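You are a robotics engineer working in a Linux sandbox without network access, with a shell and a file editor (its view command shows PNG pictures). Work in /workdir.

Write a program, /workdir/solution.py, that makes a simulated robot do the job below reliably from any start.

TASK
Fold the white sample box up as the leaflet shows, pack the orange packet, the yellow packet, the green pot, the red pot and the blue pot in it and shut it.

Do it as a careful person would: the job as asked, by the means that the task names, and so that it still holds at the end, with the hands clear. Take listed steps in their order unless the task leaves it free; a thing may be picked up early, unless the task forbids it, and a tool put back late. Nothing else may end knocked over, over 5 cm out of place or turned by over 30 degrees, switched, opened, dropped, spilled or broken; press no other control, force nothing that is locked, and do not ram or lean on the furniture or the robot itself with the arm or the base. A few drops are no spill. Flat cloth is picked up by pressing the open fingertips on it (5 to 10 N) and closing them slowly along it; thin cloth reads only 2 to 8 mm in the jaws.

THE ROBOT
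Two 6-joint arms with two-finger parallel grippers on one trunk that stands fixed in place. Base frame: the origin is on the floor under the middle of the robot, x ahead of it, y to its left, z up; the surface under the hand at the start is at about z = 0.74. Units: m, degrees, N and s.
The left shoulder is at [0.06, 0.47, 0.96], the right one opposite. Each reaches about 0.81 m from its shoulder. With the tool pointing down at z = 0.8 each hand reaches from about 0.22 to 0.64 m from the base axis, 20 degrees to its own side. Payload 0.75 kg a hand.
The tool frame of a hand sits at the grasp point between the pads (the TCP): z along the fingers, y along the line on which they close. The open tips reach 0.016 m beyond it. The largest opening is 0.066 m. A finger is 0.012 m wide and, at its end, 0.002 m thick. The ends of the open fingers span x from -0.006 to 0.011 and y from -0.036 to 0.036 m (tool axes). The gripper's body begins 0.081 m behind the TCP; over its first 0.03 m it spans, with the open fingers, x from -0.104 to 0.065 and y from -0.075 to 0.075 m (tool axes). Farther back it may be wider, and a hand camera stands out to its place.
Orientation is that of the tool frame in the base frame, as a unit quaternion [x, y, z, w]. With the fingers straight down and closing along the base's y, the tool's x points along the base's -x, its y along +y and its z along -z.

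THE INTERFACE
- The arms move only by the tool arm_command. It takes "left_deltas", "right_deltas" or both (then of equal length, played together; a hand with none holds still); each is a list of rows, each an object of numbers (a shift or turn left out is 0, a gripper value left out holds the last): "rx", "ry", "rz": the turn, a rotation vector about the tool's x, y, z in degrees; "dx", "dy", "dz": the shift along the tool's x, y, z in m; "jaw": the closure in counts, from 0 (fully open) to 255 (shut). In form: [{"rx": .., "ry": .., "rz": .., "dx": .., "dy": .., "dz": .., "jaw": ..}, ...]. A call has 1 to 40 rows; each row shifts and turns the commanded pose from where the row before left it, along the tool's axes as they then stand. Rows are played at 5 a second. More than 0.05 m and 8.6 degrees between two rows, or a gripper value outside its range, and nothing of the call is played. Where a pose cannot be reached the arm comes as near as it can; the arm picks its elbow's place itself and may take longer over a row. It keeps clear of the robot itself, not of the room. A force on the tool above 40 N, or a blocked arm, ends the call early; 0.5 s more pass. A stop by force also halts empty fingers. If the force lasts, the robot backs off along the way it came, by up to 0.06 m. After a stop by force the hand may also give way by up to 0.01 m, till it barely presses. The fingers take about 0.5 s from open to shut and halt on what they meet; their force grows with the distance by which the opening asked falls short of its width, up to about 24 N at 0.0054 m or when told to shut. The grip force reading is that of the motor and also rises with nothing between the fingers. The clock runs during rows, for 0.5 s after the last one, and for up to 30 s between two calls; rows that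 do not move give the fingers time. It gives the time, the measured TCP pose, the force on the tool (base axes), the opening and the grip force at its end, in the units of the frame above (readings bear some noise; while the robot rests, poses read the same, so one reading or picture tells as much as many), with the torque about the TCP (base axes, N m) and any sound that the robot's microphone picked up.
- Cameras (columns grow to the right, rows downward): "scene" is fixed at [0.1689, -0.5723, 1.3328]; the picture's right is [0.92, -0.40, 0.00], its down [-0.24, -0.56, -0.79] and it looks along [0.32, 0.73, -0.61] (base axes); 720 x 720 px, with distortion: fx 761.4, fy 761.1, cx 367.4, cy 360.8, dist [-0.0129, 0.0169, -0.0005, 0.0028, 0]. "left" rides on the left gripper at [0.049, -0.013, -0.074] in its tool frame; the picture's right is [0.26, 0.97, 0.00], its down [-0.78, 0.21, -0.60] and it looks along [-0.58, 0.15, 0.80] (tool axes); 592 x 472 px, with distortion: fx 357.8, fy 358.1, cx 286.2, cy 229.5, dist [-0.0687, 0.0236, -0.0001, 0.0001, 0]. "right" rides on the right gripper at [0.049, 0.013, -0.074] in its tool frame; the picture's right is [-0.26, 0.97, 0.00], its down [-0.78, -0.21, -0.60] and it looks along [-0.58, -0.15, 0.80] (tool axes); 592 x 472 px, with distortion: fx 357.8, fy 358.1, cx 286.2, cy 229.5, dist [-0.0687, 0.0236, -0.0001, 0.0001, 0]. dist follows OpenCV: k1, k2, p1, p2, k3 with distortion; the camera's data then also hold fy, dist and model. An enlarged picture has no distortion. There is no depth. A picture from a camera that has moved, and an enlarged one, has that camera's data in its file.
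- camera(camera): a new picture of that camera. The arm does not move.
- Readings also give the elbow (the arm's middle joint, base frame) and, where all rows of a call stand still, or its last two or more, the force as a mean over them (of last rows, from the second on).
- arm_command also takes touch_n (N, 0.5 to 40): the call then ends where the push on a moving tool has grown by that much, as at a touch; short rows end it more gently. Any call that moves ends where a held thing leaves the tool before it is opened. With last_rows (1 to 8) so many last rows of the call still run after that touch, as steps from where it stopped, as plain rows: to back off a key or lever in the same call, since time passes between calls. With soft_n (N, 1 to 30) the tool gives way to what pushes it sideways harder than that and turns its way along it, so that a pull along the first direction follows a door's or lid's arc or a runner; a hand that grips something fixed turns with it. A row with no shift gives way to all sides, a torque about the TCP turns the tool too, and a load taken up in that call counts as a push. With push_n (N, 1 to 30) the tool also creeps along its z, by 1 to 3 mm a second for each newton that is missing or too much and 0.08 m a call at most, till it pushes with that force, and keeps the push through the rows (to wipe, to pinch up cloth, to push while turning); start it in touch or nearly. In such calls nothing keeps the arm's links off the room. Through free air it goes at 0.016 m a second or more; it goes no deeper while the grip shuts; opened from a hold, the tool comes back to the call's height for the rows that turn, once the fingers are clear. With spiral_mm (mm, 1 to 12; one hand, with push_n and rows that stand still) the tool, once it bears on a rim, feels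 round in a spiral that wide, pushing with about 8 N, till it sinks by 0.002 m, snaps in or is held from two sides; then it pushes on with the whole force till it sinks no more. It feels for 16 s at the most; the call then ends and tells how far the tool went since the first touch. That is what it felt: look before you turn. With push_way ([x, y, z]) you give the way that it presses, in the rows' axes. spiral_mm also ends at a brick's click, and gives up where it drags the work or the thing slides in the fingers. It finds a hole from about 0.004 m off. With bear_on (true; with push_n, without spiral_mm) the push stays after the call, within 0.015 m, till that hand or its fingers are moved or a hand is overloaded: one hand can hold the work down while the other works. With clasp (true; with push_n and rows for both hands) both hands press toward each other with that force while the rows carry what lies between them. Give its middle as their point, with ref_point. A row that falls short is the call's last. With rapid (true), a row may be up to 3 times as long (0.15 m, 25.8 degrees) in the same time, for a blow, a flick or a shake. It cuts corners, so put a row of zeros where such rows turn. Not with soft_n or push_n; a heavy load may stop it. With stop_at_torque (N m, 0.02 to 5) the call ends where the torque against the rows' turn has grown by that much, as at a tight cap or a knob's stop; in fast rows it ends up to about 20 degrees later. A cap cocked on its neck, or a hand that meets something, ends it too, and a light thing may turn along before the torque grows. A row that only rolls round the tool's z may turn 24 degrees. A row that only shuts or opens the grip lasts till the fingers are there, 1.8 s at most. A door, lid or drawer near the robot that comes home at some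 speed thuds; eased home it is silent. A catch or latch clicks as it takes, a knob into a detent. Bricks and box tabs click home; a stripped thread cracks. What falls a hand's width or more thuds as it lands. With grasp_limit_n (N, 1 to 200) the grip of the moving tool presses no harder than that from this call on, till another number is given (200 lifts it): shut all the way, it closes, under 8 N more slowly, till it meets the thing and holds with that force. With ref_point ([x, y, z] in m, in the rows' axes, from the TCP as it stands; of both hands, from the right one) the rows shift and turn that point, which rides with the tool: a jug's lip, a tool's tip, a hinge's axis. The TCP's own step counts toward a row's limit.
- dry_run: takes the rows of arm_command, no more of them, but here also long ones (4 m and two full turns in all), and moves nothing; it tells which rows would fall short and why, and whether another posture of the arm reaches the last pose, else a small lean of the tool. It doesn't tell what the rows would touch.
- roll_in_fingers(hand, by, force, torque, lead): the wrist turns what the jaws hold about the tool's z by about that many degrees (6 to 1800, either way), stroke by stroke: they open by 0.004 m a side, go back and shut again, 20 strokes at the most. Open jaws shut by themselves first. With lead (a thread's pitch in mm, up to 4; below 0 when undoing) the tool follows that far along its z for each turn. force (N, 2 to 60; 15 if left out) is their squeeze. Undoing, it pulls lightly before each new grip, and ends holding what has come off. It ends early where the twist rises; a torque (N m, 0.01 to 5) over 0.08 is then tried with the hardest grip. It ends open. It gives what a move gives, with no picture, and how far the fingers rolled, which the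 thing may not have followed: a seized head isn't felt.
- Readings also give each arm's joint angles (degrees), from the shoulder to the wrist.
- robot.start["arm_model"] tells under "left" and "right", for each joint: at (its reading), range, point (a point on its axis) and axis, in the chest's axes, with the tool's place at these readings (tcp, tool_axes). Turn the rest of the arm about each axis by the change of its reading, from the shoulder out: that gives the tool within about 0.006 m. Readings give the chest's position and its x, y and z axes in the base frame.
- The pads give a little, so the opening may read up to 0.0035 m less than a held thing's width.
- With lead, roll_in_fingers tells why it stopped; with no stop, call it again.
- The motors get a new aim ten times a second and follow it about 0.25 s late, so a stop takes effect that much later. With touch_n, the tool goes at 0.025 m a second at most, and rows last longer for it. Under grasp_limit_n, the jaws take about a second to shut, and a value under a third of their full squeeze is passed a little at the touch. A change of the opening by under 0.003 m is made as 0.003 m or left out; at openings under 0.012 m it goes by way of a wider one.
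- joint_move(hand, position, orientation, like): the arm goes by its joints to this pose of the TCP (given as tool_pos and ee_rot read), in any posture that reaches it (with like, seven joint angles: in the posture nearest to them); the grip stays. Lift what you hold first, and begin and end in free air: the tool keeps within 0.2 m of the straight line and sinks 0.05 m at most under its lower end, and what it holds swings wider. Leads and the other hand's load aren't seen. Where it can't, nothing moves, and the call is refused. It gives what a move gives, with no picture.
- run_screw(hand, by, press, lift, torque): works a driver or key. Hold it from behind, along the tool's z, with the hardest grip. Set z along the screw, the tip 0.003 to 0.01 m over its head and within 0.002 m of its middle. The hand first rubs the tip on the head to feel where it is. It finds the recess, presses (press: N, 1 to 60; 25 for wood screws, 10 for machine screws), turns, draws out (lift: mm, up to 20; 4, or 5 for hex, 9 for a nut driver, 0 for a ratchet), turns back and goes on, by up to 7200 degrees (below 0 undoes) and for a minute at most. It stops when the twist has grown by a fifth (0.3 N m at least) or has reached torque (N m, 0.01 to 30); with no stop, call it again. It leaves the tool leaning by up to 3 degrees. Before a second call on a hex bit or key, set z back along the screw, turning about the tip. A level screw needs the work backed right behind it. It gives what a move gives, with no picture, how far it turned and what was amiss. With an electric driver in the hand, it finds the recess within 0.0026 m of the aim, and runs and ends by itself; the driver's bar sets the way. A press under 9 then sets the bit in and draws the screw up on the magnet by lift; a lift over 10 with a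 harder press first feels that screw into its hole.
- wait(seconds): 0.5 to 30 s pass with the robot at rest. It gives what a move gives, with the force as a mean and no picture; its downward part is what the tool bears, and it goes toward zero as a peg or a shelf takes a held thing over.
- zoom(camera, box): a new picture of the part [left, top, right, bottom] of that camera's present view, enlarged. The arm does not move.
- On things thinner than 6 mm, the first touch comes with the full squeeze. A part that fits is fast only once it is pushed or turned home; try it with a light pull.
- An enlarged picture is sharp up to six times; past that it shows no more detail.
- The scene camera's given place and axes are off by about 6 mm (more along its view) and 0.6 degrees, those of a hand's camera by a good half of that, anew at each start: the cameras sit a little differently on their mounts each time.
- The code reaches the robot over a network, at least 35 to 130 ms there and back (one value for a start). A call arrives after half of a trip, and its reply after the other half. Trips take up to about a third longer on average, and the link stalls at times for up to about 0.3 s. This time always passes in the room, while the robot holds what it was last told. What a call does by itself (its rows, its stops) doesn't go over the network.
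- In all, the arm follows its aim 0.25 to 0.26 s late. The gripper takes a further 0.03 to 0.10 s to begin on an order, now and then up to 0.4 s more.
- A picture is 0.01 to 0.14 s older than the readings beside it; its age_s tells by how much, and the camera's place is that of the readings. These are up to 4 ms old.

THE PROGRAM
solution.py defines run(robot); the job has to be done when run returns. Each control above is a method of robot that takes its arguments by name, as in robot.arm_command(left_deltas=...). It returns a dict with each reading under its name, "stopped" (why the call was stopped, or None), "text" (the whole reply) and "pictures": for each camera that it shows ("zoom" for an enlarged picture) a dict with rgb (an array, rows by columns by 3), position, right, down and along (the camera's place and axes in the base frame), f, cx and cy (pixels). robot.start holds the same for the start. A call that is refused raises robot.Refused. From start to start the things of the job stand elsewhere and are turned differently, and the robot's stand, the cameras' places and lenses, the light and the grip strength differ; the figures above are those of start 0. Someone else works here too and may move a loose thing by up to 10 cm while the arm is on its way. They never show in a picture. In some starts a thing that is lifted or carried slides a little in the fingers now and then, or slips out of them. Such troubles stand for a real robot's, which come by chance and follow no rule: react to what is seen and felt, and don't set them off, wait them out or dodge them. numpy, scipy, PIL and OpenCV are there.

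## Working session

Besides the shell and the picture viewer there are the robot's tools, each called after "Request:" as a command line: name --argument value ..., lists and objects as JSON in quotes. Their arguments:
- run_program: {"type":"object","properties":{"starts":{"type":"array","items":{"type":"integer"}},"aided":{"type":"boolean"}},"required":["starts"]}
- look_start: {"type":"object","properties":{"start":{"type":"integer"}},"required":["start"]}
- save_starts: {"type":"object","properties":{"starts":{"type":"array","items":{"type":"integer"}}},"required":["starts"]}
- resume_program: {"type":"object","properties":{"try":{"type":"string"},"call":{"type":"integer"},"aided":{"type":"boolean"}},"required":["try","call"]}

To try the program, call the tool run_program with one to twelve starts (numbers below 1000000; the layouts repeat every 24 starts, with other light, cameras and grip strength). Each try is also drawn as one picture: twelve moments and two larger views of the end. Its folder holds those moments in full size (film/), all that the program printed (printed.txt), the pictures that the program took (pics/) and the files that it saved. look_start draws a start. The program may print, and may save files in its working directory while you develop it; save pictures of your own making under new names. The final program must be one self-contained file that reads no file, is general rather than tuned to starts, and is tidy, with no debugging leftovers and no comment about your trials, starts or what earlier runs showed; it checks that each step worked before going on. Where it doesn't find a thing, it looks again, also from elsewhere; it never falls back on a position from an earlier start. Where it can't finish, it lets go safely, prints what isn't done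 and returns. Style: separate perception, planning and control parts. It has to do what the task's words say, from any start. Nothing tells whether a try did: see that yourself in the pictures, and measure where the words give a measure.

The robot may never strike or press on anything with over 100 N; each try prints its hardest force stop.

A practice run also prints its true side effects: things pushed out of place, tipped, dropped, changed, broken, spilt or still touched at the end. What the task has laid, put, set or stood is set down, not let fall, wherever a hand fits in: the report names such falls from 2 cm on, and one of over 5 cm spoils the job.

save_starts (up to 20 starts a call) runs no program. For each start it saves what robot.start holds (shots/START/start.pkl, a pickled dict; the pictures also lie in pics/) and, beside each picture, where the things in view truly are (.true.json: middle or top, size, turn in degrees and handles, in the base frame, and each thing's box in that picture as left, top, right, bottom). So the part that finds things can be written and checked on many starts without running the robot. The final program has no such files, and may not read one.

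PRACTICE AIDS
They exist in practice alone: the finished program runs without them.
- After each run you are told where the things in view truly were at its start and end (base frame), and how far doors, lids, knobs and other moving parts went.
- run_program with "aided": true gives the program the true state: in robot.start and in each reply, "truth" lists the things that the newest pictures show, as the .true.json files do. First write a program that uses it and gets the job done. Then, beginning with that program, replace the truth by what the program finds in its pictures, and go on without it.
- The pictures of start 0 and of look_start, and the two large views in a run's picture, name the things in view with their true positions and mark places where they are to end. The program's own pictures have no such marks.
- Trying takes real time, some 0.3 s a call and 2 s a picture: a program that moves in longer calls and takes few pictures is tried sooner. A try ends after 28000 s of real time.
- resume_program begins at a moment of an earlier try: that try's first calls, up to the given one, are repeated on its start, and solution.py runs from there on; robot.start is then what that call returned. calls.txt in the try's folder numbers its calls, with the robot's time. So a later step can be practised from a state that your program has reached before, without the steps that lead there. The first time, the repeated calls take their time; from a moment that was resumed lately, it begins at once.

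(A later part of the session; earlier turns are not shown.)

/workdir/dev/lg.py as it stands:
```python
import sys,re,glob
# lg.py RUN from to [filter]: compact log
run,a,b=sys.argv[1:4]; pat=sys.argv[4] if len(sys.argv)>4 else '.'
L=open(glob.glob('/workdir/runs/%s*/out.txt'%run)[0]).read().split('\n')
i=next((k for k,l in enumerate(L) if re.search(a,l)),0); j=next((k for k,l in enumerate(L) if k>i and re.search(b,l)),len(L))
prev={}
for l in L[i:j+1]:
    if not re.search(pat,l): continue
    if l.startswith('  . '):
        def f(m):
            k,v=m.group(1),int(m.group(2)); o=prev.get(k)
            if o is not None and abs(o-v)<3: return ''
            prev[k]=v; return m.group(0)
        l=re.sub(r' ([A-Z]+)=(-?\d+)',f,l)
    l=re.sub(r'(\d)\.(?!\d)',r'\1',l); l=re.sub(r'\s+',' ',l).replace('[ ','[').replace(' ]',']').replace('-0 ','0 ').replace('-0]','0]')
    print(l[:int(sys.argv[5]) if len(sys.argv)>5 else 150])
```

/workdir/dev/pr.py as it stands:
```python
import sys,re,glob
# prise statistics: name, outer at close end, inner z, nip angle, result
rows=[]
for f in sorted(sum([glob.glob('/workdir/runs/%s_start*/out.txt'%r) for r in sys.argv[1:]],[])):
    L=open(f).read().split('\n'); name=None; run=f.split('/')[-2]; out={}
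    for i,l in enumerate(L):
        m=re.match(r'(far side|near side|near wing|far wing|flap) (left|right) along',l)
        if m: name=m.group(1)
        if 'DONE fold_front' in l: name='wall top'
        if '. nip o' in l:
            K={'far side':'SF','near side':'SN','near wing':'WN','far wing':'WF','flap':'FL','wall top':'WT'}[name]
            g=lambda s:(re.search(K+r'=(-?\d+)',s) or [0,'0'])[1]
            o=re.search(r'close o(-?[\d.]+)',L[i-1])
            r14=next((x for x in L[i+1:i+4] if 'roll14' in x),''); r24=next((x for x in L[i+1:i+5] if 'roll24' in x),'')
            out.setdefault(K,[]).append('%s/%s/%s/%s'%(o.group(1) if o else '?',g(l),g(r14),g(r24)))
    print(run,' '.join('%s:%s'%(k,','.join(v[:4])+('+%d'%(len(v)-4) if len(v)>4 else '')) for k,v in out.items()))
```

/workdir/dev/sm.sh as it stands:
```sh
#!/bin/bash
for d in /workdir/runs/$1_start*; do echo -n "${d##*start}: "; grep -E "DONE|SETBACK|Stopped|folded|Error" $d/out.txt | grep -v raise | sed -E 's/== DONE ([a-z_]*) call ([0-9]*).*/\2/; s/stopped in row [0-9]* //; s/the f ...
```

Request:
run_program --starts '[1,3,10,12,13,14,16,17]' --aided true

```text
start 1: the program ran to its end; ended at 2343 s after 1135 calls; force stops 1, the hardest at 51 N; side effects: none; picture: runs/085_start1/film.png
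truly, at the start (base frame, m): white sample box middle [0.351, 0.004, 0.741], turned -170.0 degrees; orange packet middle [0.559, -0.049, 0.75], turned 97.0 degrees; white sample box inside top [0.351, 0.002, 0.743], turned -170.0 degrees; yellow packet middle [0.572, -0.19, 0.75], turned -63.0 degrees; green pot middle [0.451, 0.287, 0.75], turned -157.0 degrees; red pot middle [0.535, 0.217, 0.75], turned -123.0 degrees; blue pot middle [0.546, 0.091, 0.75], turned -89.0 degrees; white sample box inner wall middle [0.323, 0.161, 0.741], turned to 0.0 degrees (shut 90.0, open 0.0); white sample box left front ear middle [0.456, 0.131, 0.741], turned to -0.0 degrees (shut 90.0, open 0.0); white sample box wall top middle [0.328, 0.135, 0.741], turned to 0.0 degrees (shut 90.0, open 0.0); white sample box front wall middle [0.332, 0.108, 0.741], turned to -0.0 degrees (shut 90.0, open 0.0); white sample box right back ear middle [0.246, -0.122, 0.741], turned to 0.0 degrees (shut 90.0, open 0.0); white sample box left side middle [0.475, 0.025, 0.741], turned to 0.0 degrees (shut 90.0, open 0.0); white sample box back wall middle [0.369, -0.101, 0.741], turned to 0.0 degrees (shut 90.0, open 0.0); white sample box right side middle [0.227, -0.018, 0.741], turned to 0.0 degrees (shut 90.0, open 0.0); white sample box right lid wing middle [0.274, -0.223, 0.741], turned to 0.0 degrees (shut 90.0, open 0.0)
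truly, at the end (base frame, m): white sample box inside top [0.35, 0.016, 0.743], turned -179.0 degrees; upright grey clip middle [0.375, -0.396, 0.753], turned -90.0 degrees; upright grey clip middle [0.375, -0.36, 0.753], turned -90.0 degrees; upright grey clip middle [0.375, -0.432, 0.753], turned -90.0 degrees; upright grey clip middle [0.375, -0.468, 0.753], turned -90.0 degrees; small red t-shirt middle [0.426, 0.555, 0.742], its own corners (two of the hem, then the upper outer ends) [[0.195, 0.388, 0.742], [0.195, 0.721, 0.742], [0.541, 0.807, 0.743], [0.541, 0.303, 0.743]], the middle of its top edge [0.629, 0.555, 0.742], 100% lying open; long sample strip middle [0.575, -0.36, 0.768], turned -90.0 degrees; short sample strip middle [0.562, -0.396, 0.762], turned -90.0 degrees; medium sample strip middle [0.567, -0.432, 0.765], turned -90.0 degrees; long sample strip middle [0.575, -0.468, 0.768], turned -90.0 degrees; white sample box wall top middle [0.348, 0.096, 0.789], turned to 92.8 degrees (shut 90.0, open 0.0); white sample box front wall middle [0.348, 0.1, 0.766], turned to 89.4 degrees (shut 90.0, open 0.0); white sample box inner wall middle [0.348, 0.092, 0.766], turned to 86.3 degrees (shut 90.0, open 0.0); white sample box lid flap middle [0.348, 0.088, 0.764], turned to 85.1 degrees (shut 90.0, open 0.0); white sample box back wall middle [0.352, -0.065, 0.766], turned to 87.5 degrees (shut 90.0, open 0.0); leaflet middle [0.694, -0.48, 0.873], turned -90.0 degrees
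truly, parts that move: white sample box inner wall turns from 90 (shut) to 0 (open) degrees: 0 at the start, -1.4 to 108.9 on the way, 86.3 at the end; white sample box left front ear turns from 90 (shut) to 0 (open) degrees: -0 at the start, -24.4 to 121.9 on the way, 89.6 at the end; white sample box wall top turns from 90 (shut) to 0 (open) degrees: 0 at the start, 0 to 101.2 on the way, 92.8 at the end; white sample box front wall turns from 90 (shut) to 0 (open) degrees: -0 at the start, -0.1 to 90.7 on the way, 89.4 at the end; white sample box right back ear turns from 90 (shut) to 0 (open) degrees: 0 at the start, -24.1 to 151 on the way, 89.4 at the end; white sample box left side turns from 90 (shut) to 0 (open) degrees: 0 at the start, 0 to 145.8 on the way, 89.5 at the end; white sample box back wall turns from 90 (shut) to 0 (open) degrees: 0 at the start, -0.8 to 90.5 on the way, 87.5 at the end; white sample box right side turns from 90 (shut) to 0 (open) degrees: 0 at the start, 0 to 145.3 on the way, 89.6 at the end

start 3: the program ran to its end; ended at 2219 s after 1108 calls; force stops 0; side effects: none; picture: runs/085_start3/film.png
truly, at the start (base frame, m): white sample box middle [0.381, 0.176, 0.741], turned 167.0 degrees; orange packet middle [0.547, 0.045, 0.75], turned -111.0 degrees; white sample box inside top [0.38, 0.175, 0.743], turned 167.0 degrees; yellow packet middle [0.585, -0.096, 0.75], turned 26.0 degrees; green pot middle [0.602, 0.308, 0.75], turned -104.0 degrees; red pot middle [0.6, 0.208, 0.75], turned -102.0 degrees; blue pot middle [0.6, 0.133, 0.75], turned -92.0 degrees; white sample box inner wall middle [0.418, 0.332, 0.741], turned to -0.0 degrees (shut 90.0, open 0.0); white sample box wall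 top middle [0.411, 0.306, 0.741], turned to -0.0 degrees (shut 90.0, open 0.0); white sample box front wall middle [0.405, 0.279, 0.741], turned to -0.0 degrees (shut 90.0, open 0.0); white sample box left front ear middle [0.528, 0.252, 0.741], turned to -0.0 degrees (shut 90.0, open 0.0); ink pad middle [0.31, -0.898, 0.828], turned 180.0 degrees; white sample box right front ear middle [0.283, 0.31, 0.741], turned to -0.0 degrees (shut 90.0, open 0.0); upright grey clip middle [0.425, -0.418, 0.753], turned -90.0 degrees; white sample box left side middle [0.503, 0.147, 0.741], turned to 0.0 degrees (shut 90.0, open 0.0); upright grey clip middle [0.425, -0.382, 0.753], turned -90.0 degrees
truly, at the end (base frame, m): white sample box inside top [0.346, 0.082, 0.743], turned 180.0 degrees; upright grey clip middle [0.425, -0.382, 0.753], turned -90.0 degrees; upright grey clip middle [0.425, -0.346, 0.753], turned -90.0 degrees; upright grey clip middle [0.425, -0.418, 0.753], turned -90.0 degrees; upright grey clip middle [0.425, -0.31, 0.753], turned -90.0 degrees; white sample box wall top middle [0.346, 0.163, 0.79], turned to 89.7 degrees (shut 90.0, open 0.0); white sample box front wall middle [0.346, 0.166, 0.766], turned to 89.4 degrees (shut 90.0, open 0.0); white sample box inner wall middle [0.346, 0.159, 0.766], turned to 89.5 degrees (shut 90.0, open 0.0); white sample box lid flap middle [0.346, 0.154, 0.768], turned to 86.5 degrees (shut 90.0, open 0.0); small red t-shirt middle [0.476, 0.605, 0.742], its own corners (two of the hem, then the upper outer ends) [[0.245, 0.438, 0.742], [0.245, 0.771, 0.742], [0.591, 0.857, 0.743], [0.591, 0.353, 0.743]], the middle of its top edge [0.679, 0.605, 0.742], 100% lying open; medium sample strip middle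 [0.617, -0.382, 0.765], turned -90.0 degrees; long sample strip middle [0.625, -0.418, 0.768], turned -90.0 degrees; short sample strip middle [0.612, -0.346, 0.762], turned -90.0 degrees; long sample strip middle [0.625, -0.31, 0.768], turned -90.0 degrees; white sample box lid middle [0.346, 0.077, 0.789], turned to 93.1 degrees (shut 90.0, open 0.0); white sample box right lid wing middle [0.251, 0.08, 0.77], turned to 94.6 degrees (shut 90.0, open 0.0)
truly, parts that move: white sample box inner wall turns from 90 (shut) to 0 (open) degrees: -0 at the start, -1.2 to 109.4 on the way, 89.5 at the end; white sample box wall top turns from 90 (shut) to 0 (open) degrees: -0 at the start, -0 to 104.1 on the way, 89.7 at the end; white sample box front wall turns from 90 (shut) to 0 (open) degrees: -0 at the start, -0.1 to 90.5 on the way, 89.4 at the end; white sample box left front ear turns from 90 (shut) to 0 (open) degrees: -0 at the start, -19.3 to 123.5 on the way, 89.6 at the end; white sample box right front ear turns from 90 (shut) to 0 (open) degrees: -0 at the start, -26.7 to 120.9 on the way, 89.6 at the end; white sample box left side turns from 90 (shut) to 0 (open) degrees: 0 at the start, 0 to 143.5 on the way, 89.1 at the end; white sample box right side turns from 90 (shut) to 0 (open) degrees: 0 at the start, 0 to 146.5 on the way, 89.6 at the end; white sample box back wall turns from 90 (shut) to 0 (open) degrees: -0 at the start, -1.1 to 90.6 on the way, 87.4 at the end

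start 10: the program ran to its end; ended at 816 s after 414 calls; force stops 1, the hardest at 40 N; side effects: none; picture: runs/085_start10/film.png
truly, at the start (base frame, m): white sample box middle [0.394, 0.107, 0.741], turned 160.0 degrees; orange packet middle [0.543, -0.191, 0.75], turned 83.0 degrees; white sample box inside top [0.393, 0.105, 0.743], turned 160.0 degrees; yellow packet middle [0.581, -0.095, 0.75], turned -11.0 degrees; green pot middle [0.6, 0.24, 0.75], turned -82.0 degrees; red pot middle [0.6, 0.158, 0.75], turned -102.0 degrees; blue pot middle [0.586, 0.058, 0.75], turned -102.0 degrees; white sample box front wall middle [0.43, 0.207, 0.741], turned to -0.0 degrees (shut 90.0, open 0.0); white sample box wall top middle [0.439, 0.232, 0.741], turned to -0.0 degrees (shut 90.0, open 0.0); white sample box inner wall middle [0.448, 0.258, 0.741], turned to -0.0 degrees (shut 90.0, open 0.0); white sample box right front ear middle [0.312, 0.251, 0.741], turned to -0.0 degrees (shut 90.0, open 0.0); white sample box left front ear middle [0.548, 0.166, 0.741], turned to -0.0 degrees (shut 90.0, open 0.0); white sample box right side middle [0.276, 0.15, 0.741], turned to 0.0 degrees (shut 90.0, open 0.0); white sample box left side middle [0.512, 0.064, 0.741], turned to 0.0 degrees (shut 90.0, open 0.0); white sample box back wall middle [0.358, 0.008, 0.741], turned to -0.0 degrees (shut 90.0, open 0.0); white sample box right back ear middle [0.24, 0.051, 0.741], turned to 0.0 degrees (shut 90.0, open 0.0)
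truly, at the end (base frame, m): white sample box middle [0.342, 0.097, 0.742], turned 166.0 degrees; orange packet middle [0.558, -0.187, 0.75], turned 84.0 degrees; white sample box inside top [0.341, 0.095, 0.743], turned 166.0 degrees; yellow packet middle [0.581, -0.095, 0.75], turned -11.0 degrees; green pot middle [0.6, 0.24, 0.75], turned -82.0 degrees; red pot middle [0.6, 0.158, 0.75], turned -102.0 degrees; blue pot middle [0.586, 0.058, 0.75], turned -102.0 degrees; white sample box right back ear middle [0.244, 0.04, 0.771], turned to 88.0 degrees (shut 90.0, open 0.0); white sample box back wall middle [0.316, -0.006, 0.742], turned to -0.0 degrees (shut 90.0, open 0.0); white sample box lid middle [0.291, -0.103, 0.741], turned to 0.0 degrees (shut 90.0, open 0.0); white sample box right side middle [0.237, 0.123, 0.765], turned to 75.8 degrees (shut 90.0, open 0.0); white sample box right lid wing middle [0.178, -0.078, 0.742], turned to 0.0 degrees (shut 90.0, open 0.0); white sample box left back ear middle [0.436, -0.029, 0.763], turned to -40.3 degrees (shut 90.0, open 0.0); white sample box left side middle [0.443, 0.071, 0.765], turned to 82.7 degrees (shut 90.0, open 0.0); white sample box left lid wing middle [0.402, -0.134, 0.742], turned to 0.2 degrees (shut 90.0, open 0.0); white sample box lid flap middle [0.268, -0.196, 0.742], turned to 0.1 degrees (shut 90.0, open 0.0)
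truly, parts that move: white sample box front wall turns from 90 (shut) to 0 (open) degrees: -0 at the start, -0 to 1.8 on the way, -0 at the end; white sample box wall top turns from 90 (shut) to 0 (open) degrees: -0 at the start, -0 to 0.4 on the way, 0.4 at the end; white sample box inner wall turns from 90 (shut) to 0 (open) degrees: -0 at the start, -0 to -0 on the way, -0 at the end; white sample box right front ear turns from 90 (shut) to 0 (open) degrees: -0 at the start, -3 to 0.8 on the way, -1.1 at the end; white sample box left front ear turns from 90 (shut) to 0 (open) degrees: -0 at the start, -72.9 to -0 on the way, -39.8 at the end; white sample box right side turns from 90 (shut) to 0 (open) degrees: 0 at the start, 0 to 135.9 on the way, 75.8 at the end; white sample box left side turns from 90 (shut) to 0 (open) degrees: 0 at the start, 0 to 159.2 on the way, 82.7 at the end; white sample box back wall turns from 90 (shut) to 0 (open) degrees: -0 at the start, -1.1 to 0.2 on the way, -0 at the end

start 12: the program ran to its end; ended at 4227 s after 2116 calls; force stops 2, the hardest at 43 N; side effects: sample box is still touched; sample box front is still touched; sample box inner is still touched; picture: runs/085_start12/film.png
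truly, at the start (base frame, m): white sample box middle [0.334, 0.107, 0.741], turned 154.0 degrees; orange packet middle [0.483, -0.12, 0.75], turned -59.0 degrees; white sample box inside top [0.334, 0.106, 0.743], turned 154.0 degrees; yellow packet middle [0.469, -0.234, 0.75], turned 146.0 degrees; green pot middle [0.55, 0.19, 0.75], turned -82.0 degrees; red pot middle [0.55, 0.108, 0.75], turned -102.0 degrees; blue pot middle [0.529, 0.018, 0.75], turned -96.0 degrees; white sample box left lid wing middle [0.345, -0.131, 0.741], turned to 0.0 degrees (shut 90.0, open 0.0); white sample box left back ear middle [0.4, -0.042, 0.741], turned to 0.0 degrees (shut 90.0, open 0.0); white sample box lid middle [0.243, -0.077, 0.741], turned to 0.0 degrees (shut 90.0, open 0.0); white sample box back wall middle [0.287, 0.013, 0.741], turned to -0.0 degrees (shut 90.0, open 0.0); white sample box left side middle [0.447, 0.052, 0.741], turned to 0.0 degrees (shut 90.0, open 0.0); white sample box lid flap middle [0.2, -0.164, 0.741], turned to 0.0 degrees (shut 90.0, open 0.0); white sample box front wall middle [0.381, 0.202, 0.741], turned to -0.0 degrees (shut 90.0, open 0.0); white sample box right side middle [0.222, 0.163, 0.741], turned to 0.0 degrees (shut 90.0, open 0.0); white sample box wall top middle [0.393, 0.227, 0.741], turned to -0.0 degrees (shut 90.0, open 0.0)
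truly, at the end (base frame, m): white sample box middle [0.365, 0.061, 0.743], turned 179.0 degrees; orange packet middle [0.568, -0.122, 0.75], turned -121.0 degrees; white sample box inside top [0.365, 0.059, 0.745], turned 179.0 degrees; yellow packet middle [0.513, -0.235, 0.75], turned 148.0 degrees; green pot middle [0.55, 0.19, 0.75], turned -82.0 degrees; red pot middle [0.55, 0.108, 0.75], turned -102.0 degrees; blue pot middle [0.55, 0.017, 0.75], turned -97.0 degrees; white sample box front wall middle [0.367, 0.141, 0.769], turned to 90.5 degrees (shut 90.0, open 0.0); white sample box inner wall middle [0.366, 0.135, 0.772], turned to 120.5 degrees (shut 90.0, open 0.0); white sample box wall top middle [0.366, 0.138, 0.795], turned to 58.8 degrees (shut 90.0, open 0.0); white sample box back wall middle [0.362, -0.045, 0.741], turned to 1.2 degrees (shut 90.0, open 0.0); white sample box left front ear middle [0.44, 0.137, 0.77], turned to 90.0 degrees (shut 90.0, open 0.0); white sample box right front ear middle [0.293, 0.14, 0.77], turned to 90.0 degrees (shut 90.0, open 0.0); white sample box left back ear middle [0.438, -0.023, 0.767], turned to 84.3 degrees (shut 90.0, open 0.0); white sample box right back ear middle [0.287, -0.017, 0.767], turned to 88.8 degrees (shut 90.0, open 0.0); white sample box left side middle [0.467, 0.058, 0.767], turned to 87.7 degrees (shut 90.0, open 0.0)
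truly, parts that move: white sample box left lid wing turns from 90 (shut) to 0 (open) degrees: 0 at the start, 0 to 0.1 on the way, 0.1 at the end; white sample box left back ear turns from 90 (shut) to 0 (open) degrees: 0 at the start, -2.1 to 143.4 on the way, 84.3 at the end; white sample box lid turns from 90 (shut) to 0 (open) degrees: 0 at the start, -0.1 to 0.1 on the way, -0 at the end; white sample box back wall turns from 90 (shut) to 0 (open) degrees: -0 at the start, -1.1 to 2.6 on the way, 1.2 at the end; white sample box left side turns from 90 (shut) to 0 (open) degrees: 0 at the start, 0 to 135.4 on the way, 87.7 at the end; white sample box lid flap turns from 90 (shut) to 0 (open) degrees: 0 at the start, 0 to 0 on the way, 0 at the end; white sample box front wall turns from 90 (shut) to 0 (open) degrees: -0 at the start, -0.1 to 91.3 on the way, 90.5 at the end; white sample box right side turns from 90 (shut) to 0 (open) degrees: 0 at the start, 0 to 146.6 on the way, 86.8 at the end

start 13: the program ran to its end; ended at 2072 s after 1022 calls; force stops 1, the hardest at 40 N; side effects: none; picture: runs/085_start13/film.png
truly, at the start (base frame, m): white sample box middle [0.35, 0.094, 0.741], turned 178.0 degrees; orange packet middle [0.552, -0.111, 0.75], turned -87.0 degrees; white sample box inside top [0.349, 0.093, 0.743], turned 178.0 degrees; yellow packet middle [0.477, -0.236, 0.75], turned 17.0 degrees; green pot middle [0.547, 0.159, 0.75], turned -86.0 degrees; red pot middle [0.547, 0.072, 0.75], turned -103.0 degrees; blue pot middle [0.539, -0.037, 0.75], turned 98.0 degrees; white sample box lid middle [0.342, -0.112, 0.741], turned to 0.0 degrees (shut 90.0, open 0.0); white sample box lid flap middle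 [0.338, -0.208, 0.741], turned to 0.0 degrees (shut 90.0, open 0.0); white sample box right lid wing middle [0.226, -0.11, 0.741], turned to 0.0 degrees (shut 90.0, open 0.0); white sample box back wall middle [0.346, -0.011, 0.741], turned to -0.0 degrees (shut 90.0, open 0.0); white sample box left lid wing middle [0.457, -0.119, 0.741], turned to 0.0 degrees (shut 90.0, open 0.0); white sample box right back ear middle [0.22, -0.006, 0.741], turned to 0.0 degrees (shut 90.0, open 0.0); white sample box left back ear middle [0.471, -0.015, 0.741], turned to 0.0 degrees (shut 90.0, open 0.0); white sample box front wall middle [0.354, 0.2, 0.741], turned to -0.0 degrees (shut 90.0, open 0.0); white sample box right side middle [0.224, 0.099, 0.741], turned to 0.0 degrees (shut 90.0, open 0.0)
truly, at the end (base frame, m): white sample box middle [0.34, 0.093, 0.741], turned -179.0 degrees; white sample box inside top [0.34, 0.091, 0.743], turned -179.0 degrees; upright grey clip middle [0.375, -0.46, 0.753], turned -90.0 degrees; small red t-shirt middle [0.426, 0.455, 0.742], its own corners (two of the hem, then the upper outer ends) [[0.195, 0.288, 0.742], [0.195, 0.622, 0.742], [0.541, 0.708, 0.742], [0.539, 0.203, 0.742]], the middle of its top edge [0.629, 0.455, 0.742], 100% lying open; upright grey clip middle [0.375, -0.496, 0.753], turned -90.0 degrees; upright grey clip middle [0.375, -0.532, 0.753], turned -90.0 degrees; white sample box wall top middle [0.339, 0.172, 0.789], turned to 92.7 degrees (shut 90.0, open 0.0); upright grey clip middle [0.375, -0.568, 0.753], turned -90.0 degrees; white sample box front wall middle [0.339, 0.175, 0.766], turned to 89.4 degrees (shut 90.0, open 0.0); white sample box inner wall middle [0.339, 0.168, 0.766], turned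 to 86.5 degrees (shut 90.0, open 0.0); white sample box lid flap middle [0.339, 0.163, 0.766], turned to 85.8 degrees (shut 90.0, open 0.0); white sample box right front ear middle [0.266, 0.171, 0.766], turned to 89.6 degrees (shut 90.0, open 0.0); long sample strip middle [0.575, -0.46, 0.768], turned -90.0 degrees; short sample strip middle [0.562, -0.496, 0.762], turned -90.0 degrees; white sample box lid middle [0.34, 0.086, 0.788], turned to 93.9 degrees (shut 90.0, open 0.0); white sample box right lid wing middle [0.243, 0.087, 0.769], turned to 91.5 degrees (shut 90.0, open 0.0)
truly, parts that move: white sample box lid turns from 90 (shut) to 0 (open) degrees: 0 at the start, -0.2 to 94.4 on the way, 93.9 at the end; white sample box lid flap turns from 90 (shut) to 0 (open) degrees: 0 at the start, 0 to 121.9 on the way, 85.8 at the end; white sample box right lid wing turns from 90 (shut) to 0 (open) degrees: 0 at the start, 0 to 157.3 on the way, 91.5 at the end; white sample box back wall turns from 90 (shut) to 0 (open) degrees: -0 at the start, -1.1 to 90.6 on the way, 87.4 at the end; white sample box left lid wing turns from 90 (shut) to 0 (open) degrees: 0 at the start, 0 to 154.9 on the way, 89.6 at the end; white sample box right back ear turns from 90 (shut) to 0 (open) degrees: 0 at the start, -28.2 to 151.7 on the way, 89.4 at the end; white sample box left back ear turns from 90 (shut) to 0 (open) degrees: 0 at the start, -3 to 146.8 on the way, 89.4 at the end; white sample box front wall turns from 90 (shut) to 0 (open) degrees: -0 at the start, -0.3 to 90.5 on the way, 89.4 at the end

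start 14: the program ran to its end; ended at 2083 s after 1060 calls; force stops 1, the hardest at 40 N; side effects: none; picture: runs/085_start14/film.png
truly, at the start (base frame, m): white sample box middle [0.301, 0.005, 0.741], turned 175.0 degrees; orange packet middle [0.523, -0.031, 0.75], turned -99.0 degrees; white sample box inside top [0.301, 0.003, 0.743], turned 175.0 degrees; yellow packet middle [0.496, -0.151, 0.75], turned 114.0 degrees; green pot middle [0.431, 0.221, 0.75], turned -119.0 degrees; red pot middle [0.523, 0.051, 0.75], turned -105.0 degrees; blue pot middle [0.53, -0.239, 0.75], turned 67.0 degrees; white sample box left lid wing middle [0.399, -0.213, 0.741], turned to 0.0 degrees (shut 90.0, open 0.0); white sample box lid middle [0.285, -0.201, 0.741], turned to 0.0 degrees (shut 90.0, open 0.0); white sample box left back ear middle [0.418, -0.11, 0.741], turned to 0.0 degrees (shut 90.0, open 0.0); white sample box lid flap middle [0.277, -0.296, 0.741], turned to 0.0 degrees (shut 90.0, open 0.0); white sample box back wall middle [0.293, -0.1, 0.741], turned to -0.0 degrees (shut 90.0, open 0.0); upright grey clip middle [0.375, -0.41, 0.753], turned -90.0 degrees; upright grey clip middle [0.375, -0.446, 0.753], turned -90.0 degrees; white sample box left side middle [0.426, -0.005, 0.741], turned to 0.0 degrees (shut 90.0, open 0.0); white sample box front wall middle [0.309, 0.11, 0.741], turned to -0.0 degrees (shut 90.0, open 0.0)
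truly, at the end (base frame, m): white sample box middle [0.347, 0.011, 0.741], turned 180.0 degrees; white sample box inside top [0.347, 0.009, 0.743], turned 180.0 degrees; upright grey clip middle [0.375, -0.41, 0.753], turned -90.0 degrees; upright grey clip middle [0.375, -0.446, 0.753], turned -90.0 degrees; upright grey clip middle [0.375, -0.482, 0.753], turned -90.0 degrees; upright grey clip middle [0.375, -0.518, 0.753], turned -90.0 degrees; small red t-shirt middle [0.426, 0.505, 0.742], its own corners (two of the hem, then the upper outer ends) [[0.195, 0.338, 0.742], [0.195, 0.671, 0.742], [0.541, 0.757, 0.743], [0.541, 0.253, 0.743]], the middle of its top edge [0.629, 0.505, 0.742], 100% lying open; long sample strip middle [0.575, -0.41, 0.768], turned -90.0 degrees; short sample strip middle [0.562, -0.446, 0.762], turned -90.0 degrees; medium sample strip middle [0.567, -0.482, 0.765], turned -90.0 degrees; long sample strip middle [0.575, -0.518, 0.768], turned -90.0 degrees; white sample box wall top middle [0.347, 0.09, 0.79], turned to 90.2 degrees (shut 90.0, open 0.0); white sample box front wall middle [0.347, 0.093, 0.766], turned to 89.4 degrees (shut 90.0, open 0.0); white sample box back wall middle [0.347, -0.071, 0.766], turned to 88.0 degrees (shut 90.0, open 0.0); white sample box inner wall middle [0.347, 0.086, 0.766], turned to 89.0 degrees (shut 90.0, open 0.0); white sample box lid flap middle [0.347, 0.081, 0.763], turned to 85.3 degrees (shut 90.0, open 0.0)
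truly, parts that move: white sample box left lid wing turns from 90 (shut) to 0 (open) degrees: 0 at the start, 0 to 153 on the way, 89.2 at the end; white sample box lid turns from 90 (shut) to 0 (open) degrees: 0 at the start, -0.1 to 94.5 on the way, 94.5 at the end; white sample box left back ear turns from 90 (shut) to 0 (open) degrees: 0 at the start, -6.9 to 148.4 on the way, 89.4 at the end; white sample box lid flap turns from 90 (shut) to 0 (open) degrees: 0 at the start, 0 to 116.7 on the way, 85.3 at the end; white sample box back wall turns from 90 (shut) to 0 (open) degrees: -0 at the start, -1.5 to 90.6 on the way, 88 at the end; white sample box left side turns from 90 (shut) to 0 (open) degrees: 0 at the start, 0 to 137.8 on the way, 89.6 at the end; white sample box front wall turns from 90 (shut) to 0 (open) degrees: -0 at the start, -0.1 to 90.5 on the way, 89.4 at the end; white sample box wall top turns from 90 (shut) to 0 (open) degrees: -0 at the start, -0 to 102.8 on the way, 90.2 at the end

start 16: the program ran to its end; ended at 5596 s after 2187 calls; force stops 2, the hardest at 40 N; side effects: sample box lid is still touched; picture: runs/085_start16/film.png
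truly, at the start (base frame, m): white sample box middle [0.344, -0.018, 0.741], turned -180.0 degrees; orange packet middle [0.552, -0.062, 0.75], turned 14.0 degrees; white sample box inside top [0.344, -0.019, 0.743], turned -180.0 degrees; yellow packet middle [0.543, -0.212, 0.75], turned 1.0 degrees; green pot middle [0.487, 0.206, 0.75], turned -45.0 degrees; red pot middle [0.545, 0.105, 0.75], turned -103.0 degrees; blue pot middle [0.541, 0.003, 0.75], turned -89.0 degrees; white sample box inner wall middle [0.343, 0.142, 0.741], turned to 0.0 degrees (shut 90.0, open 0.0); white sample box wall top middle [0.344, 0.116, 0.741], turned to -0.0 degrees (shut 90.0, open 0.0); white sample box front wall middle [0.344, 0.088, 0.741], turned to -0.0 degrees (shut 90.0, open 0.0); white sample box lid middle [0.345, -0.224, 0.741], turned to 0.0 degrees (shut 90.0, open 0.0); white sample box back wall middle [0.345, -0.123, 0.741], turned to -0.0 degrees (shut 90.0, open 0.0); white sample box left front ear middle [0.469, 0.091, 0.741], turned to -0.0 degrees (shut 90.0, open 0.0); white sample box left lid wing middle [0.461, -0.226, 0.741], turned to 0.0 degrees (shut 90.0, open 0.0); white sample box left back ear middle [0.47, -0.122, 0.741], turned to 0.0 degrees (shut 90.0, open 0.0); white sample box lid flap middle [0.346, -0.32, 0.741], turned to 0.0 degrees (shut 90.0, open 0.0)
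truly, at the end (base frame, m): white sample box middle [0.335, 0.022, 0.741], turned -171.0 degrees; white sample box lid middle [0.341, -0.014, 0.841], turned to 59.0 degrees (shut 90.0, open 0.0); white sample box lid flap middle [0.331, 0.048, 0.912], turned to -25.1 degrees (shut 90.0, open 0.0); white sample box left lid wing middle [0.435, 0.015, 0.83], turned to 87.8 degrees (shut 90.0, open 0.0); white sample box right lid wing middle [0.242, -0.014, 0.83], turned to 89.8 degrees (shut 90.0, open 0.0); white sample box wall top middle [0.323, 0.1, 0.789], turned to 92.5 degrees (shut 90.0, open 0.0); white sample box back wall middle [0.348, -0.064, 0.765], turned to 77.4 degrees (shut 90.0, open 0.0); white sample box front wall middle [0.323, 0.103, 0.766], turned to 89.4 degrees (shut 90.0, open 0.0); white sample box inner wall middle [0.324, 0.096, 0.766], turned to 86.6 degrees (shut 90.0, open 0.0); white sample box right back ear middle [0.273, -0.067, 0.766], turned to 88.9 degrees (shut 90.0, open 0.0); white sample box left side middle [0.436, 0.037, 0.766], turned to 89.7 degrees (shut 90.0, open 0.0); white sample box right side middle [0.235, 0.007, 0.766], turned to 89.7 degrees (shut 90.0, open 0.0); leaflet middle [0.701, 0.003, 0.873], turned -90.0 degrees; small red t-shirt middle [0.426, 0.505, 0.742], its own corners (two of the hem, then the upper outer ends) [[0.194, 0.339, 0.742], [0.194, 0.672, 0.742], [0.541, 0.758, 0.743], [0.541, 0.253, 0.743]], the middle of its top edge [0.629, 0.505, 0.742], 100% lying open; upright grey clip middle [0.375, -0.41, 0.753], turned -90.0 degrees
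truly, parts that move: white sample box inner wall turns from 90 (shut) to 0 (open) degrees: 0 at the start, -1.2 to 107.4 on the way, 86.6 at the end; white sample box wall top turns from 90 (shut) to 0 (open) degrees: -0 at the start, -0 to 102.5 on the way, 92.5 at the end; white sample box front wall turns from 90 (shut) to 0 (open) degrees: -0 at the start, -0.1 to 90.7 on the way, 89.4 at the end; white sample box lid turns from 90 (shut) to 0 (open) degrees: 0 at the start, -0.1 to 95.4 on the way, 59 at the end; white sample box back wall turns from 90 (shut) to 0 (open) degrees: -0 at the start, -1.3 to 91.3 on the way, 77.4 at the end; white sample box left front ear turns from 90 (shut) to 0 (open) degrees: -0 at the start, -5.5 to 123.5 on the way, 89.6 at the end; white sample box left lid wing turns from 90 (shut) to 0 (open) degrees: 0 at the start, 0 to 154.4 on the way, 87.8 at the end; white sample box left back ear turns from 90 (shut) to 0 (open) degrees: 0 at the start, -5.4 to 151.7 on the way, 88.7 at the end

start 17: the program ran to its end; ended at 2130 s after 1035 calls; force stops 1, the hardest at 40 N; side effects: none; picture: runs/085_start17/film.png
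truly, at the start (base frame, m): white sample box middle [0.392, 0.061, 0.741], turned 167.0 degrees; orange packet middle [0.575, -0.054, 0.75], turned 46.0 degrees; white sample box inside top [0.392, 0.059, 0.743], turned 167.0 degrees; yellow packet middle [0.583, -0.213, 0.75], turned 13.0 degrees; green pot middle [0.6, 0.19, 0.75], turned -82.0 degrees; red pot middle [0.587, 0.1, 0.75], turned -52.0 degrees; blue pot middle [0.588, 0.025, 0.75], turned -94.0 degrees; white sample box lid middle [0.345, -0.14, 0.741], turned to 0.0 degrees (shut 90.0, open 0.0); white sample box back wall middle [0.368, -0.042, 0.741], turned to -0.0 degrees (shut 90.0, open 0.0); white sample box right lid wing middle [0.232, -0.117, 0.741], turned to 0.0 degrees (shut 90.0, open 0.0); white sample box right back ear middle [0.246, -0.013, 0.741], turned to 0.0 degrees (shut 90.0, open 0.0); white sample box lid flap middle [0.323, -0.234, 0.741], turned to 0.0 degrees (shut 90.0, open 0.0); white sample box left lid wing middle [0.456, -0.17, 0.741], turned to 0.0 degrees (shut 90.0, open 0.0); white sample box right front ear middle [0.295, 0.194, 0.741], turned to -0.0 degrees (shut 90.0, open 0.0); white sample box right side middle [0.27, 0.089, 0.741], turned to 0.0 degrees (shut 90.0, open 0.0); white sample box left back ear middle [0.49, -0.071, 0.741], turned to 0.0 degrees (shut 90.0, open 0.0)
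truly, at the end (base frame, m): white sample box inside top [0.346, 0.054, 0.743], turned -179.0 degrees; upright grey clip middle [0.425, -0.41, 0.753], turned -90.0 degrees; upright grey clip middle [0.425, -0.446, 0.753], turned -90.0 degrees; upright grey clip middle [0.425, -0.482, 0.753], turned -90.0 degrees; upright grey clip middle [0.425, -0.518, 0.753], turned -90.0 degrees; small red t-shirt middle [0.476, 0.505, 0.742], its own corners (two of the hem, then the upper outer ends) [[0.245, 0.338, 0.742], [0.245, 0.671, 0.742], [0.591, 0.757, 0.743], [0.591, 0.253, 0.743]], the middle of its top edge [0.679, 0.505, 0.742], 100% lying open; white sample box wall top middle [0.344, 0.134, 0.789], turned to 93.9 degrees (shut 90.0, open 0.0); white sample box front wall middle [0.344, 0.137, 0.766], turned to 89.4 degrees (shut 90.0, open 0.0); white sample box inner wall middle [0.344, 0.13, 0.765], turned to 85.3 degrees (shut 90.0, open 0.0); white sample box lid flap middle [0.344, 0.125, 0.768], turned to 86.3 degrees (shut 90.0, open 0.0); long sample strip middle [0.625, -0.41, 0.768], turned -90.0 degrees; short sample strip middle [0.612, -0.446, 0.762], turned -90.0 degrees; medium sample strip middle [0.617, -0.482, 0.765], turned -90.0 degrees; long sample strip middle [0.625, -0.518, 0.768], turned -90.0 degrees; white sample box lid middle [0.346, 0.048, 0.789], turned to 93.3 degrees (shut 90.0, open 0.0); white sample box back wall middle [0.347, -0.027, 0.766], turned to 87.4 degrees (shut 90.0, open 0.0)
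truly, parts that move: white sample box lid turns from 90 (shut) to 0 (open) degrees: 0 at the start, -0.2 to 94.9 on the way, 93.3 at the end; white sample box back wall turns from 90 (shut) to 0 (open) degrees: -0 at the start, -1.3 to 90.5 on the way, 87.4 at the end; white sample box right lid wing turns from 90 (shut) to 0 (open) degrees: 0 at the start, 0 to 156.1 on the way, 91.9 at the end; white sample box right back ear turns from 90 (shut) to 0 (open) degrees: 0 at the start, -13.4 to 149.5 on the way, 89.4 at the end; white sample box lid flap turns from 90 (shut) to 0 (open) degrees: 0 at the start, 0 to 118.3 on the way, 86.3 at the end; white sample box left lid wing turns from 90 (shut) to 0 (open) degrees: 0 at the start, 0 to 152.9 on the way, 88.5 at the end; white sample box right front ear turns from 90 (shut) to 0 (open) degrees: -0 at the start, -13.4 to 122.1 on the way, 89.6 at the end; white sample box right side turns from 90 (shut) to 0 (open) degrees: 0 at the start, 0 to 140.1 on the way, 89.7 at the end
```

```bash
cd /workdir; dev/sm.sh 085; python3 dev/pr.py 085
```

```text
1: 36;128;154;264;326;371;506;! 872 the flap does not stay up;922;936;1067;1135;The box is folded, packed and shut.;
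10: 36;! 73 (left hand):  40 N ;163;192;295;! 373 the box is not clearly seen;! 384 the box is not clearly seen;! 394 the box is not clearly seen;! 404 the box is not clearly seen;! 414 the box is not clearly seen;RuntimeError: enough;
12: 36;145;214;343;435;497;! 760 the front wall does not lock;! 1044 the front wall does not lock;! 1313 the front wall does not lock;! 1544 the fingers missed the inner wall;! 1760 (right hand):  40 N ;! 2116 (right hand):  43 N ;RuntimeError: enough;
13: 36;104;177;234;311;376;! 572 (left hand):  40 N ;577;823;840;947;1022;The box is folded, packed and shut.;
14: 36;109;231;339;400;441;! 610 (left hand):  40 N ;630;847;861;991;1060;The box is folded, packed and shut.;
16: 36;116;199;274;336;379;573;802;819;949;! 1005 (right hand):  40 N ;! 1082 (right hand):  40 N ;! 1362 the lid does not stay shut;! 1640 the lid does not stay shut;! 1911 the lid does not stay shut;! 2187 the lid does not stay shut;RuntimeError: enough;
17: 36;131;147;275;361;415;! 574 (left hand):  40 N ;579;789;821;966;1035;The box is folded, packed and shut.;
3: 36;129;153;250;328;387;677;893;912;! 967 (left hand): the held thing left the tool;1040;1108;The box is folded, packed and shut.;
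085_start1 SF:0.9/2/20/33 SN:0.8/2/19/4,1.7/6/23/30 WT:1.0/2/9/15,1.3/2/10/17,1.1/5/12/18 WN:-0.1/3/2/2,0.2/4/22/37 WF:1.0/2/22/37 FL:0.3/3/0/0,0.6/2/0/0,0.4/3/0/0,0.1/3/0/0+4
085_start10 SF:0.6/2/0/0,0.9/2/18/30 SN:0.7/2/19/4,1.1/5/22/6
085_start12 SF:1.1/0/20/5,1.4/6/24/9 SN:2.1/2/18/3,2.6/4/21/5,2.0/7/21/32 WT:0.6/2/9/14,1.2/2/9/14,0.7/2/9/14,0.6/2/8/14+27
085_start13 SF:1.2/2/19/32 SN:1.9/2/17/27 WT:0.9/2/9/15,1.5/3/10/15,1.1/4/11/17,1.2/5/12/18 WN:0.3/4/3/3,1.6/5/25/38 WF:3.2/2/21/35 FL:1.4/2/19/33
085_start14 SF:-0.0/2/20/33 SN:0.5/2/19/4,0.8/6/23/7,-0.1/9/26/37 WT:0.4/2/10/16,0.7/3/11/16,0.0/4/12/18 WN:0.5/3/22/36 WF:0.6/2/22/37 FL:0.8/3/22/36
085_start16 SF:2.7/0/19/32 SN:0.9/2/19/4,1.7/6/22/32 WT:0.9/0/9/15,1.4/2/9/15,0.8/3/10/16,1.2/4/12/17 WN:1.8/2/22/6,2.6/8/28/42 WF:3.2/2/22/38 FL:1.8/3/22/36
085_start17 SF:0.6/0/18/30 SN:1.9/2/19/4,2.1/5/23/6,1.8/9/24/28 WT:0.7/2/10/16,1.1/3/11/17,0.8/5/13/19 WN:1.3/3/22/36 WF:0.7/2/22/37 FL:0.4/3/22/36
085_start3 SF:0.5/2/19/6,2.3/7/24/35 SN:2.2/2/19/3,2.4/5/18/30 WT:0.4/2/9/15,2.1/0/8/14,2.0/2/8/14,1.7/0/9/0+3 WN:0.7/3/22/6,1.3/8/28/42 WF:0.6/2/23/38 FL:0.7/3/23/35
```

```bash
cd /workdir; python3 dev/lg.py 085_start17 'DONE make_room' 'DONE fold_near' 'B o|nip|roll14|roll24|along' 110 | head -16; echo; python3 dev/lg.py 085_start1 'flap right' 'DONE fold_lid' 'B o|close.*g1|nip|roll14|along' 110 | head -15; echo; python3 dev/lg.py 085_start12 'DONE fold_front' 'SETB' 'B o|nip|roll14|roll24|LOOK' 130 | head -17
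```

```text
near side left along -19 lean 0
 . B o1.7 l tip [-12.2 -19.4 4.8] miss [0 0 -1] F [-2 3 27] w65.5 g0 SF=82 @392,51,2,0
 . nip o3.1 l tip [-9.6 -19.2 4] miss [1 0 -1] F [12 -2 24] w58.3 g16 SN=2 @392,51,1,0
 . roll14 o16.6 l tip [-9.9 -19.5 4.2] miss [1 1 0] F [13 -6 29] w57.4 g16 SN=19 @392,51,1,0
 . roll24 o23.8 l tip [-16.8 -19.7 4.3] miss [9 1 0] F [10 -2 19] w52.5 g0 SN=4 @400,51,1,0
near side left along -19 lean 0
 . B o1.7 l tip [-12.2 -20.2 4.2] miss [0 1 0] F [-2 4 27] w65.8 g0 @392,50,1,1
 . nip o2.8 l tip [-11.8 -20.2 3.9] miss [0 1 0] F [11 -3 28] w60.0 g15 @392,50,1,1
 . roll14 o16.9 l tip [-12.1 -20.1 4.1] miss [1 1 0] F [12 -4 27] w58.9 g15 SN=23 @392,50,1,1
 . roll24 o23.4 l tip [-22.2 -20.8 4] miss [13 2 1] F [8 -1 21] w52.2 g0 SN=6 @405,50,1,1
near side left along -19 lean 0
 . B o1.7 l tip [-11.7 -19.3 5.7] miss [-1 0 -2] F [-2 2 29] w65.5 g0 @392,49,2,0
 . nip o2.9 l tip [-3.9 -19.5 3.7] miss [0 0 0] F [11 -1 26] w53.6 g15 SN=9 @390,49,1,0
 . roll14 o15.6 l tip [-4.2 -19.9 4.2] miss [1 1 0] F [13 -3 28] w52.8 g16 SN=24 @390,49,1,0
 . roll24 o22.2 l tip [-14.5 -21.3 4.1] miss [12 2 0] F [9 -3 21] w49.0 g9 SN=28 @404,49,1,0
near side left along -38 lean 0

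flap right along 0 lean 0
 . B o1.0 r tip [-20.1 0.4 4.3] miss [0 0 0] F [1 -1 26] w65.5 g0 WF=91 WN=93 EFB=88 ENB=90 @375,86,2,0
 . close o1.1 r tip [-15.7 0.4 3.5] miss [-5 0 0] F [6 -4 29] w58.2 g10 @375,85,2,0
 . close o1.4 r tip [-15.6 0.5 3.5] miss [-5 0 -1] F [6 -4 28] w58.0 g14 @375,85,2,0
 . nip o2.5 r tip [-21.4 1.2 3.4] miss [8 -1 0] F [9 -2 16] w53.8 g7 FL=2 @376,95,2,0
 . roll14 o14.4 r tip [-21.5 1.1 3.8] miss [7 -1 1] F [9 1 28] w52.8 g5 FL=19 @376,95,1,0
flap right along 0 lean 0
flap right along 0 lean 0

LOOK 046 l m498 343 0.91 [380 89 0] err [0.1 0.9 0.2] 
 . B o0.2 l tip [-6 -0.3 3.2] miss [-1 0 1] F [-2 -5 25] w65.4 g0 EFF=71 ENF=69 SF=76 SN=83 ENB=90 EFB=86 @372,88,2,0
 . nip o2.6 l tip [-5.9 0 3.1] miss [0 0 0] F [11 1 30] w57.6 g14 IW=2 WT=2 @372,88,2,0
 . roll14 o15.3 l tip [-6.3 -0.5 3.4] miss [2 0 1] F [14 4 26] w53.4 g7 IW=9 WT=9 @372,84,2,0
 . roll24 o23.7 l tip [-9.2 -1 3.9] miss [3 1 0] F [13 4 27] w52.8 g5 IW=14 WT=14 @372,81,2,-1
LOOK 047 l m517 344 0.92 [380 81 -1] err [-0.3 0.9 0.2] *WT=-1(0)
 . B o0.4 l tip [-6.3 0.9 3] miss [-1 -1 1] F [0 0 27] w65.7 g0 @372,81,2,-1
 . nip o2.5 l tip [-6.6 1.1 3.1] miss [0 -2 0] F [13 4 37] w58.5 g14 WT=2 @372,81,2,-1
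 . roll14 o15.1 l tip [-11.1 -0.5 3.6] miss [6 0 1] F [12 4 22] w54.0 g6 IW=8 WT=9 @372,72,2,-1
 . roll24 o24.2 l tip [-11 -0.8 4] miss [4 1 0] F [13 5 27] w53.1 g5 IW=14 WT=14 @372,72,2,-1
LOOK 048 l m535 351 0.93 [379 72 -1] err [-0.1 0.9 0.1] *WT=-0(0)
LOOK 049 l m537 235 0.96 [380 72 -1] err [0.3 0.5 0.1] 
LOOK 050 l m551 236 0.95 [381 90 0] err [0.2 0.8 0.1] *SF=74(75)
LOOK 051 l m553 345 0.90 [381 90 0] err [0.4 0.8 0.1] 
 . B o0.0 l tip [-5.9 -0.2 3.1] miss [-1 0 1] F [-2 -4 26] w65.1 g0 @373,89,2,0
 . nip o2.4 l tip [-5.7 0.1 2.9] miss [0 0 0] F [12 3 35] w57.9 g14 WT=2 @373,89,2,0
 . roll14 o14.9 l tip [-10.8 -1.2 3.6] miss [7 1 1] F [11 3 22] w52.8 g6 IW=8 WT=9 @374,80,2,0
```

```bash
cd /workdir; python3 dev/lg.py 085_start1 'flap right' 'DONE fold_lid' 'B o|nip|roll14|roll24|LOOK.*FL|SETB' 105 | sed -n '4,40p'; echo;  python3 dev/lg.py 085_start10 'DONE survey' 'SETBACK 373' 'LOOK|SETB|along|way|to1|top|haul|DONE' 150
```

```text
 . roll24 o22.8 r tip [-22.4 1.2 3.9] miss [6 -1 0] F [14 -5 30] w51.2 g2 FL=33 SF=89 @377,96,1,0
LOOK 073 r m788 124 0.98 [379 98 0] err [-0.1 0.7 0.1] *FL=13(14)
LOOK 074 r m805 129 0.97 [379 98 0] err [0.4 0.6 -0.2] *FL=45(46)
LOOK 075 r m819 129 0.95 [379 99 0] err [-0.1 0.8 0] *FL=70(71)

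== DONE survey call 36 t 67 real 69
LOOK 005 l m55 143 0.92 [354 116 -18] err [0.5 0 0] 
far side left along 57 lean 0
 TEXT 73 ['stopped in row 3 (left hand): the force on the tool passed its limit at 40 N (the readings are from after the stop); the commanded pose is 
SETBACK 73 stopped in row 3 (left hand): the force on the tool passed its limit at 40 N (the readings are from after the stop); the commanded pose is 
LOOK 006 l m86 116 0.79 [326 124 -15] err [0.1 -0.3 0] *SF=1(1)
far side left along 0 lean 0
LOOK 007 l m108 133 0.87 [317 128 -15] err [1.3 -0.3 -0.2] *SF=9(12)
far side left along 0 lean 0
LOOK 008 l m124 128 0.92 [308 130 -14] err [1 -0.1 -0.1] ?SF=19(30)
LOOK 009 l m124 291 0.95 [307 131 -14] err [0.2 0.2 0] *SF=29(30)
far side left along 0 lean 0
LOOK 010 l m144 109 0.94 [306 131 -14] err [-0.1 0 0] *SF=64(64)
far side left along 0 lean 0
 . way o24.7 l tip [-28.5 0.6 3.9] miss [1 -1 0] F [3 -1 24] w30.4 g0 SF=118 @305,130,1,-14
 . to155 w11.5 o10.2 l tip [-28.4 1.4 3.5] miss [1 -1 0] F [5 -3 21] w9.3 g33 SF=159 EFB=-72 EFF=-72 @304,131,1,-14
LOOK 011 l m161 112 0.93 [304 133 -15] err [1.2 -0.3 -0.1] *SF=95(94) EFF=0(-40) EFB=-0(-40)
== DONE fold_far_side call 163 t 0 real 358
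haul left 0.0 -4 [304.49 133.28 -14.61] [394 90 0]
LOOK 014 l m180 105 0.94 [304 133 -15] err [1 -0.3 -0.1] EFF=0(-40) EFB=-0(-40)
LOOK 015 l m190 203 0.97 [394 89 0] err [0.4 0.1 0.1] *SF=94(94) EFF=0(-40) EFB=0(-40)
== DONE make_room call 192 t 0 real 411
LOOK 016 l m192 209 0.96 [394 89 0] err [0.3 0 0] EFF=0(-40) EFB=0(-40)
near side left along 0 lean 0
LOOK 017 l m213 199 0.97 [403 90 0] err [0.7 0.3 0] EFF=0(-40) EFB=0(-40) *SN=4(4)
haul left 0.0 -4 [402.61 90.11 0.24] [394 90 0]
LOOK 018 l m215 203 0.97 [402 90 0] err [0.4 0.3 0] EFF=0(-40) EFB=0(-40)
LOOK 019 l m231 201 0.97 [394 90 0] err [0.3 0.4 -0.1] *SF=93(94) EFF=0(-40) EFB=0(-40)
LOOK 020 l m233 209 0.95 [394 89 0] err [0.5 0 -0.1] EFF=0(-40) EFB=0(-40)
near side left along 0 lean 0
LOOK 021 l m255 199 0.99 [405 89 0] err [0.7 0.4 -0.1] EFF=0(-40) EFB=0(-40) *SN=7(6)
near side left along 0 lean 0
LOOK 022 l m277 204 0.96 [404 89 1] err [0.2 0.2 0] EFF=0(-40) EFB=0(-40) *SN=32(33)
near side left along 0 lean 0
 . way o24.0 l tip [-18.5 -0.8 3.7] miss [-1 1 0] F [5 -4 28] w28.7 g0 SN=112 SF=94 @401,89,1,1
 . to137 w13.3 o12.6 l tip [-17.5 -0.9 3.6] miss [-2 1 0] F [4 -4 25] w12.5 g0 SN=136 ENB=-3 ENF=-3 @400,89,1,1
LOOK 023 l m293 197 0.96 [404 89 0] err [0.4 0.4 0] EFF=0(-40) EFB=0(-40) *SN=79(81)
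== DONE fold_near_side call 295 t 0 real 632
haul left 0.0 -8 [403.6 89.34 0.47] [380 90 0]
LOOK 024 l m295 191 0.95 [404 89 0] err [0.5 0.3 0] EFF=0(-40)
LOOK 025 l m307 191 0.97 [382 87 0] err [0.8 0.5 0] *SF=92(92) EFF=0(-40)
LOOK 026 r m310 184 0.79 [379 87 0] err [-1.5 0.8 0.2] EFB=0(-40)
 . top r tip [-77.7 -35.6 19.1] miss [-6 1 -2] F [1 0 -1] w9.6 g3 ENB=147 FW=2 SN=79 EFF=-40 @380,85,4,0 tilt2
LOOK 027 r m331 174 0.77 [379 87 0] err [-2.1 0.6 0.2] EFF=0(-40) *ENB=88(88)
haul left 0.0 -4 [379.31 86.52 0.13] [344 99 -15]
LOOK 028 l m336 205 0.97 [381 86 0] err [0.2 0.2 0.1] EFF=0(-40)
LOOK 029 l m348 180 0.93 [343 98 -14] err [0.3 0.1 0.1] *SF=90(91) EFF=-0(-40)
LOOK 030 r m351 200 0.80 [341 97 -14] err [-1.9 -0.4 0.2] EFB=-0(-40)
 . top r tip [79.5 -34.3 15.6] miss [4 0 2] F [-3 -1 3] w9.6 g0 SF=83 EFB=-40 SN=76 @342,97,1,-14
LOOK 031 r m367 157 0.74 [341 97 -14] err [-1.7 -0.2 0.2] SF=90(83) EFF=-0(-40) ?EFB=24(-)
LOOK 032 r m367 144 0.53 LOST [345 96 -14] err [2.2 -1.7 0.2] EFF=-0(-40) ?EFB=-18(-40)
LOOK 033 r m367 170 0.72 [342 97 -14] err [-1.3 -0.3 -0.1] EFF=-0(-40) ?EFB=39(-)
SETBACK 373 the box is not clearly seen
```

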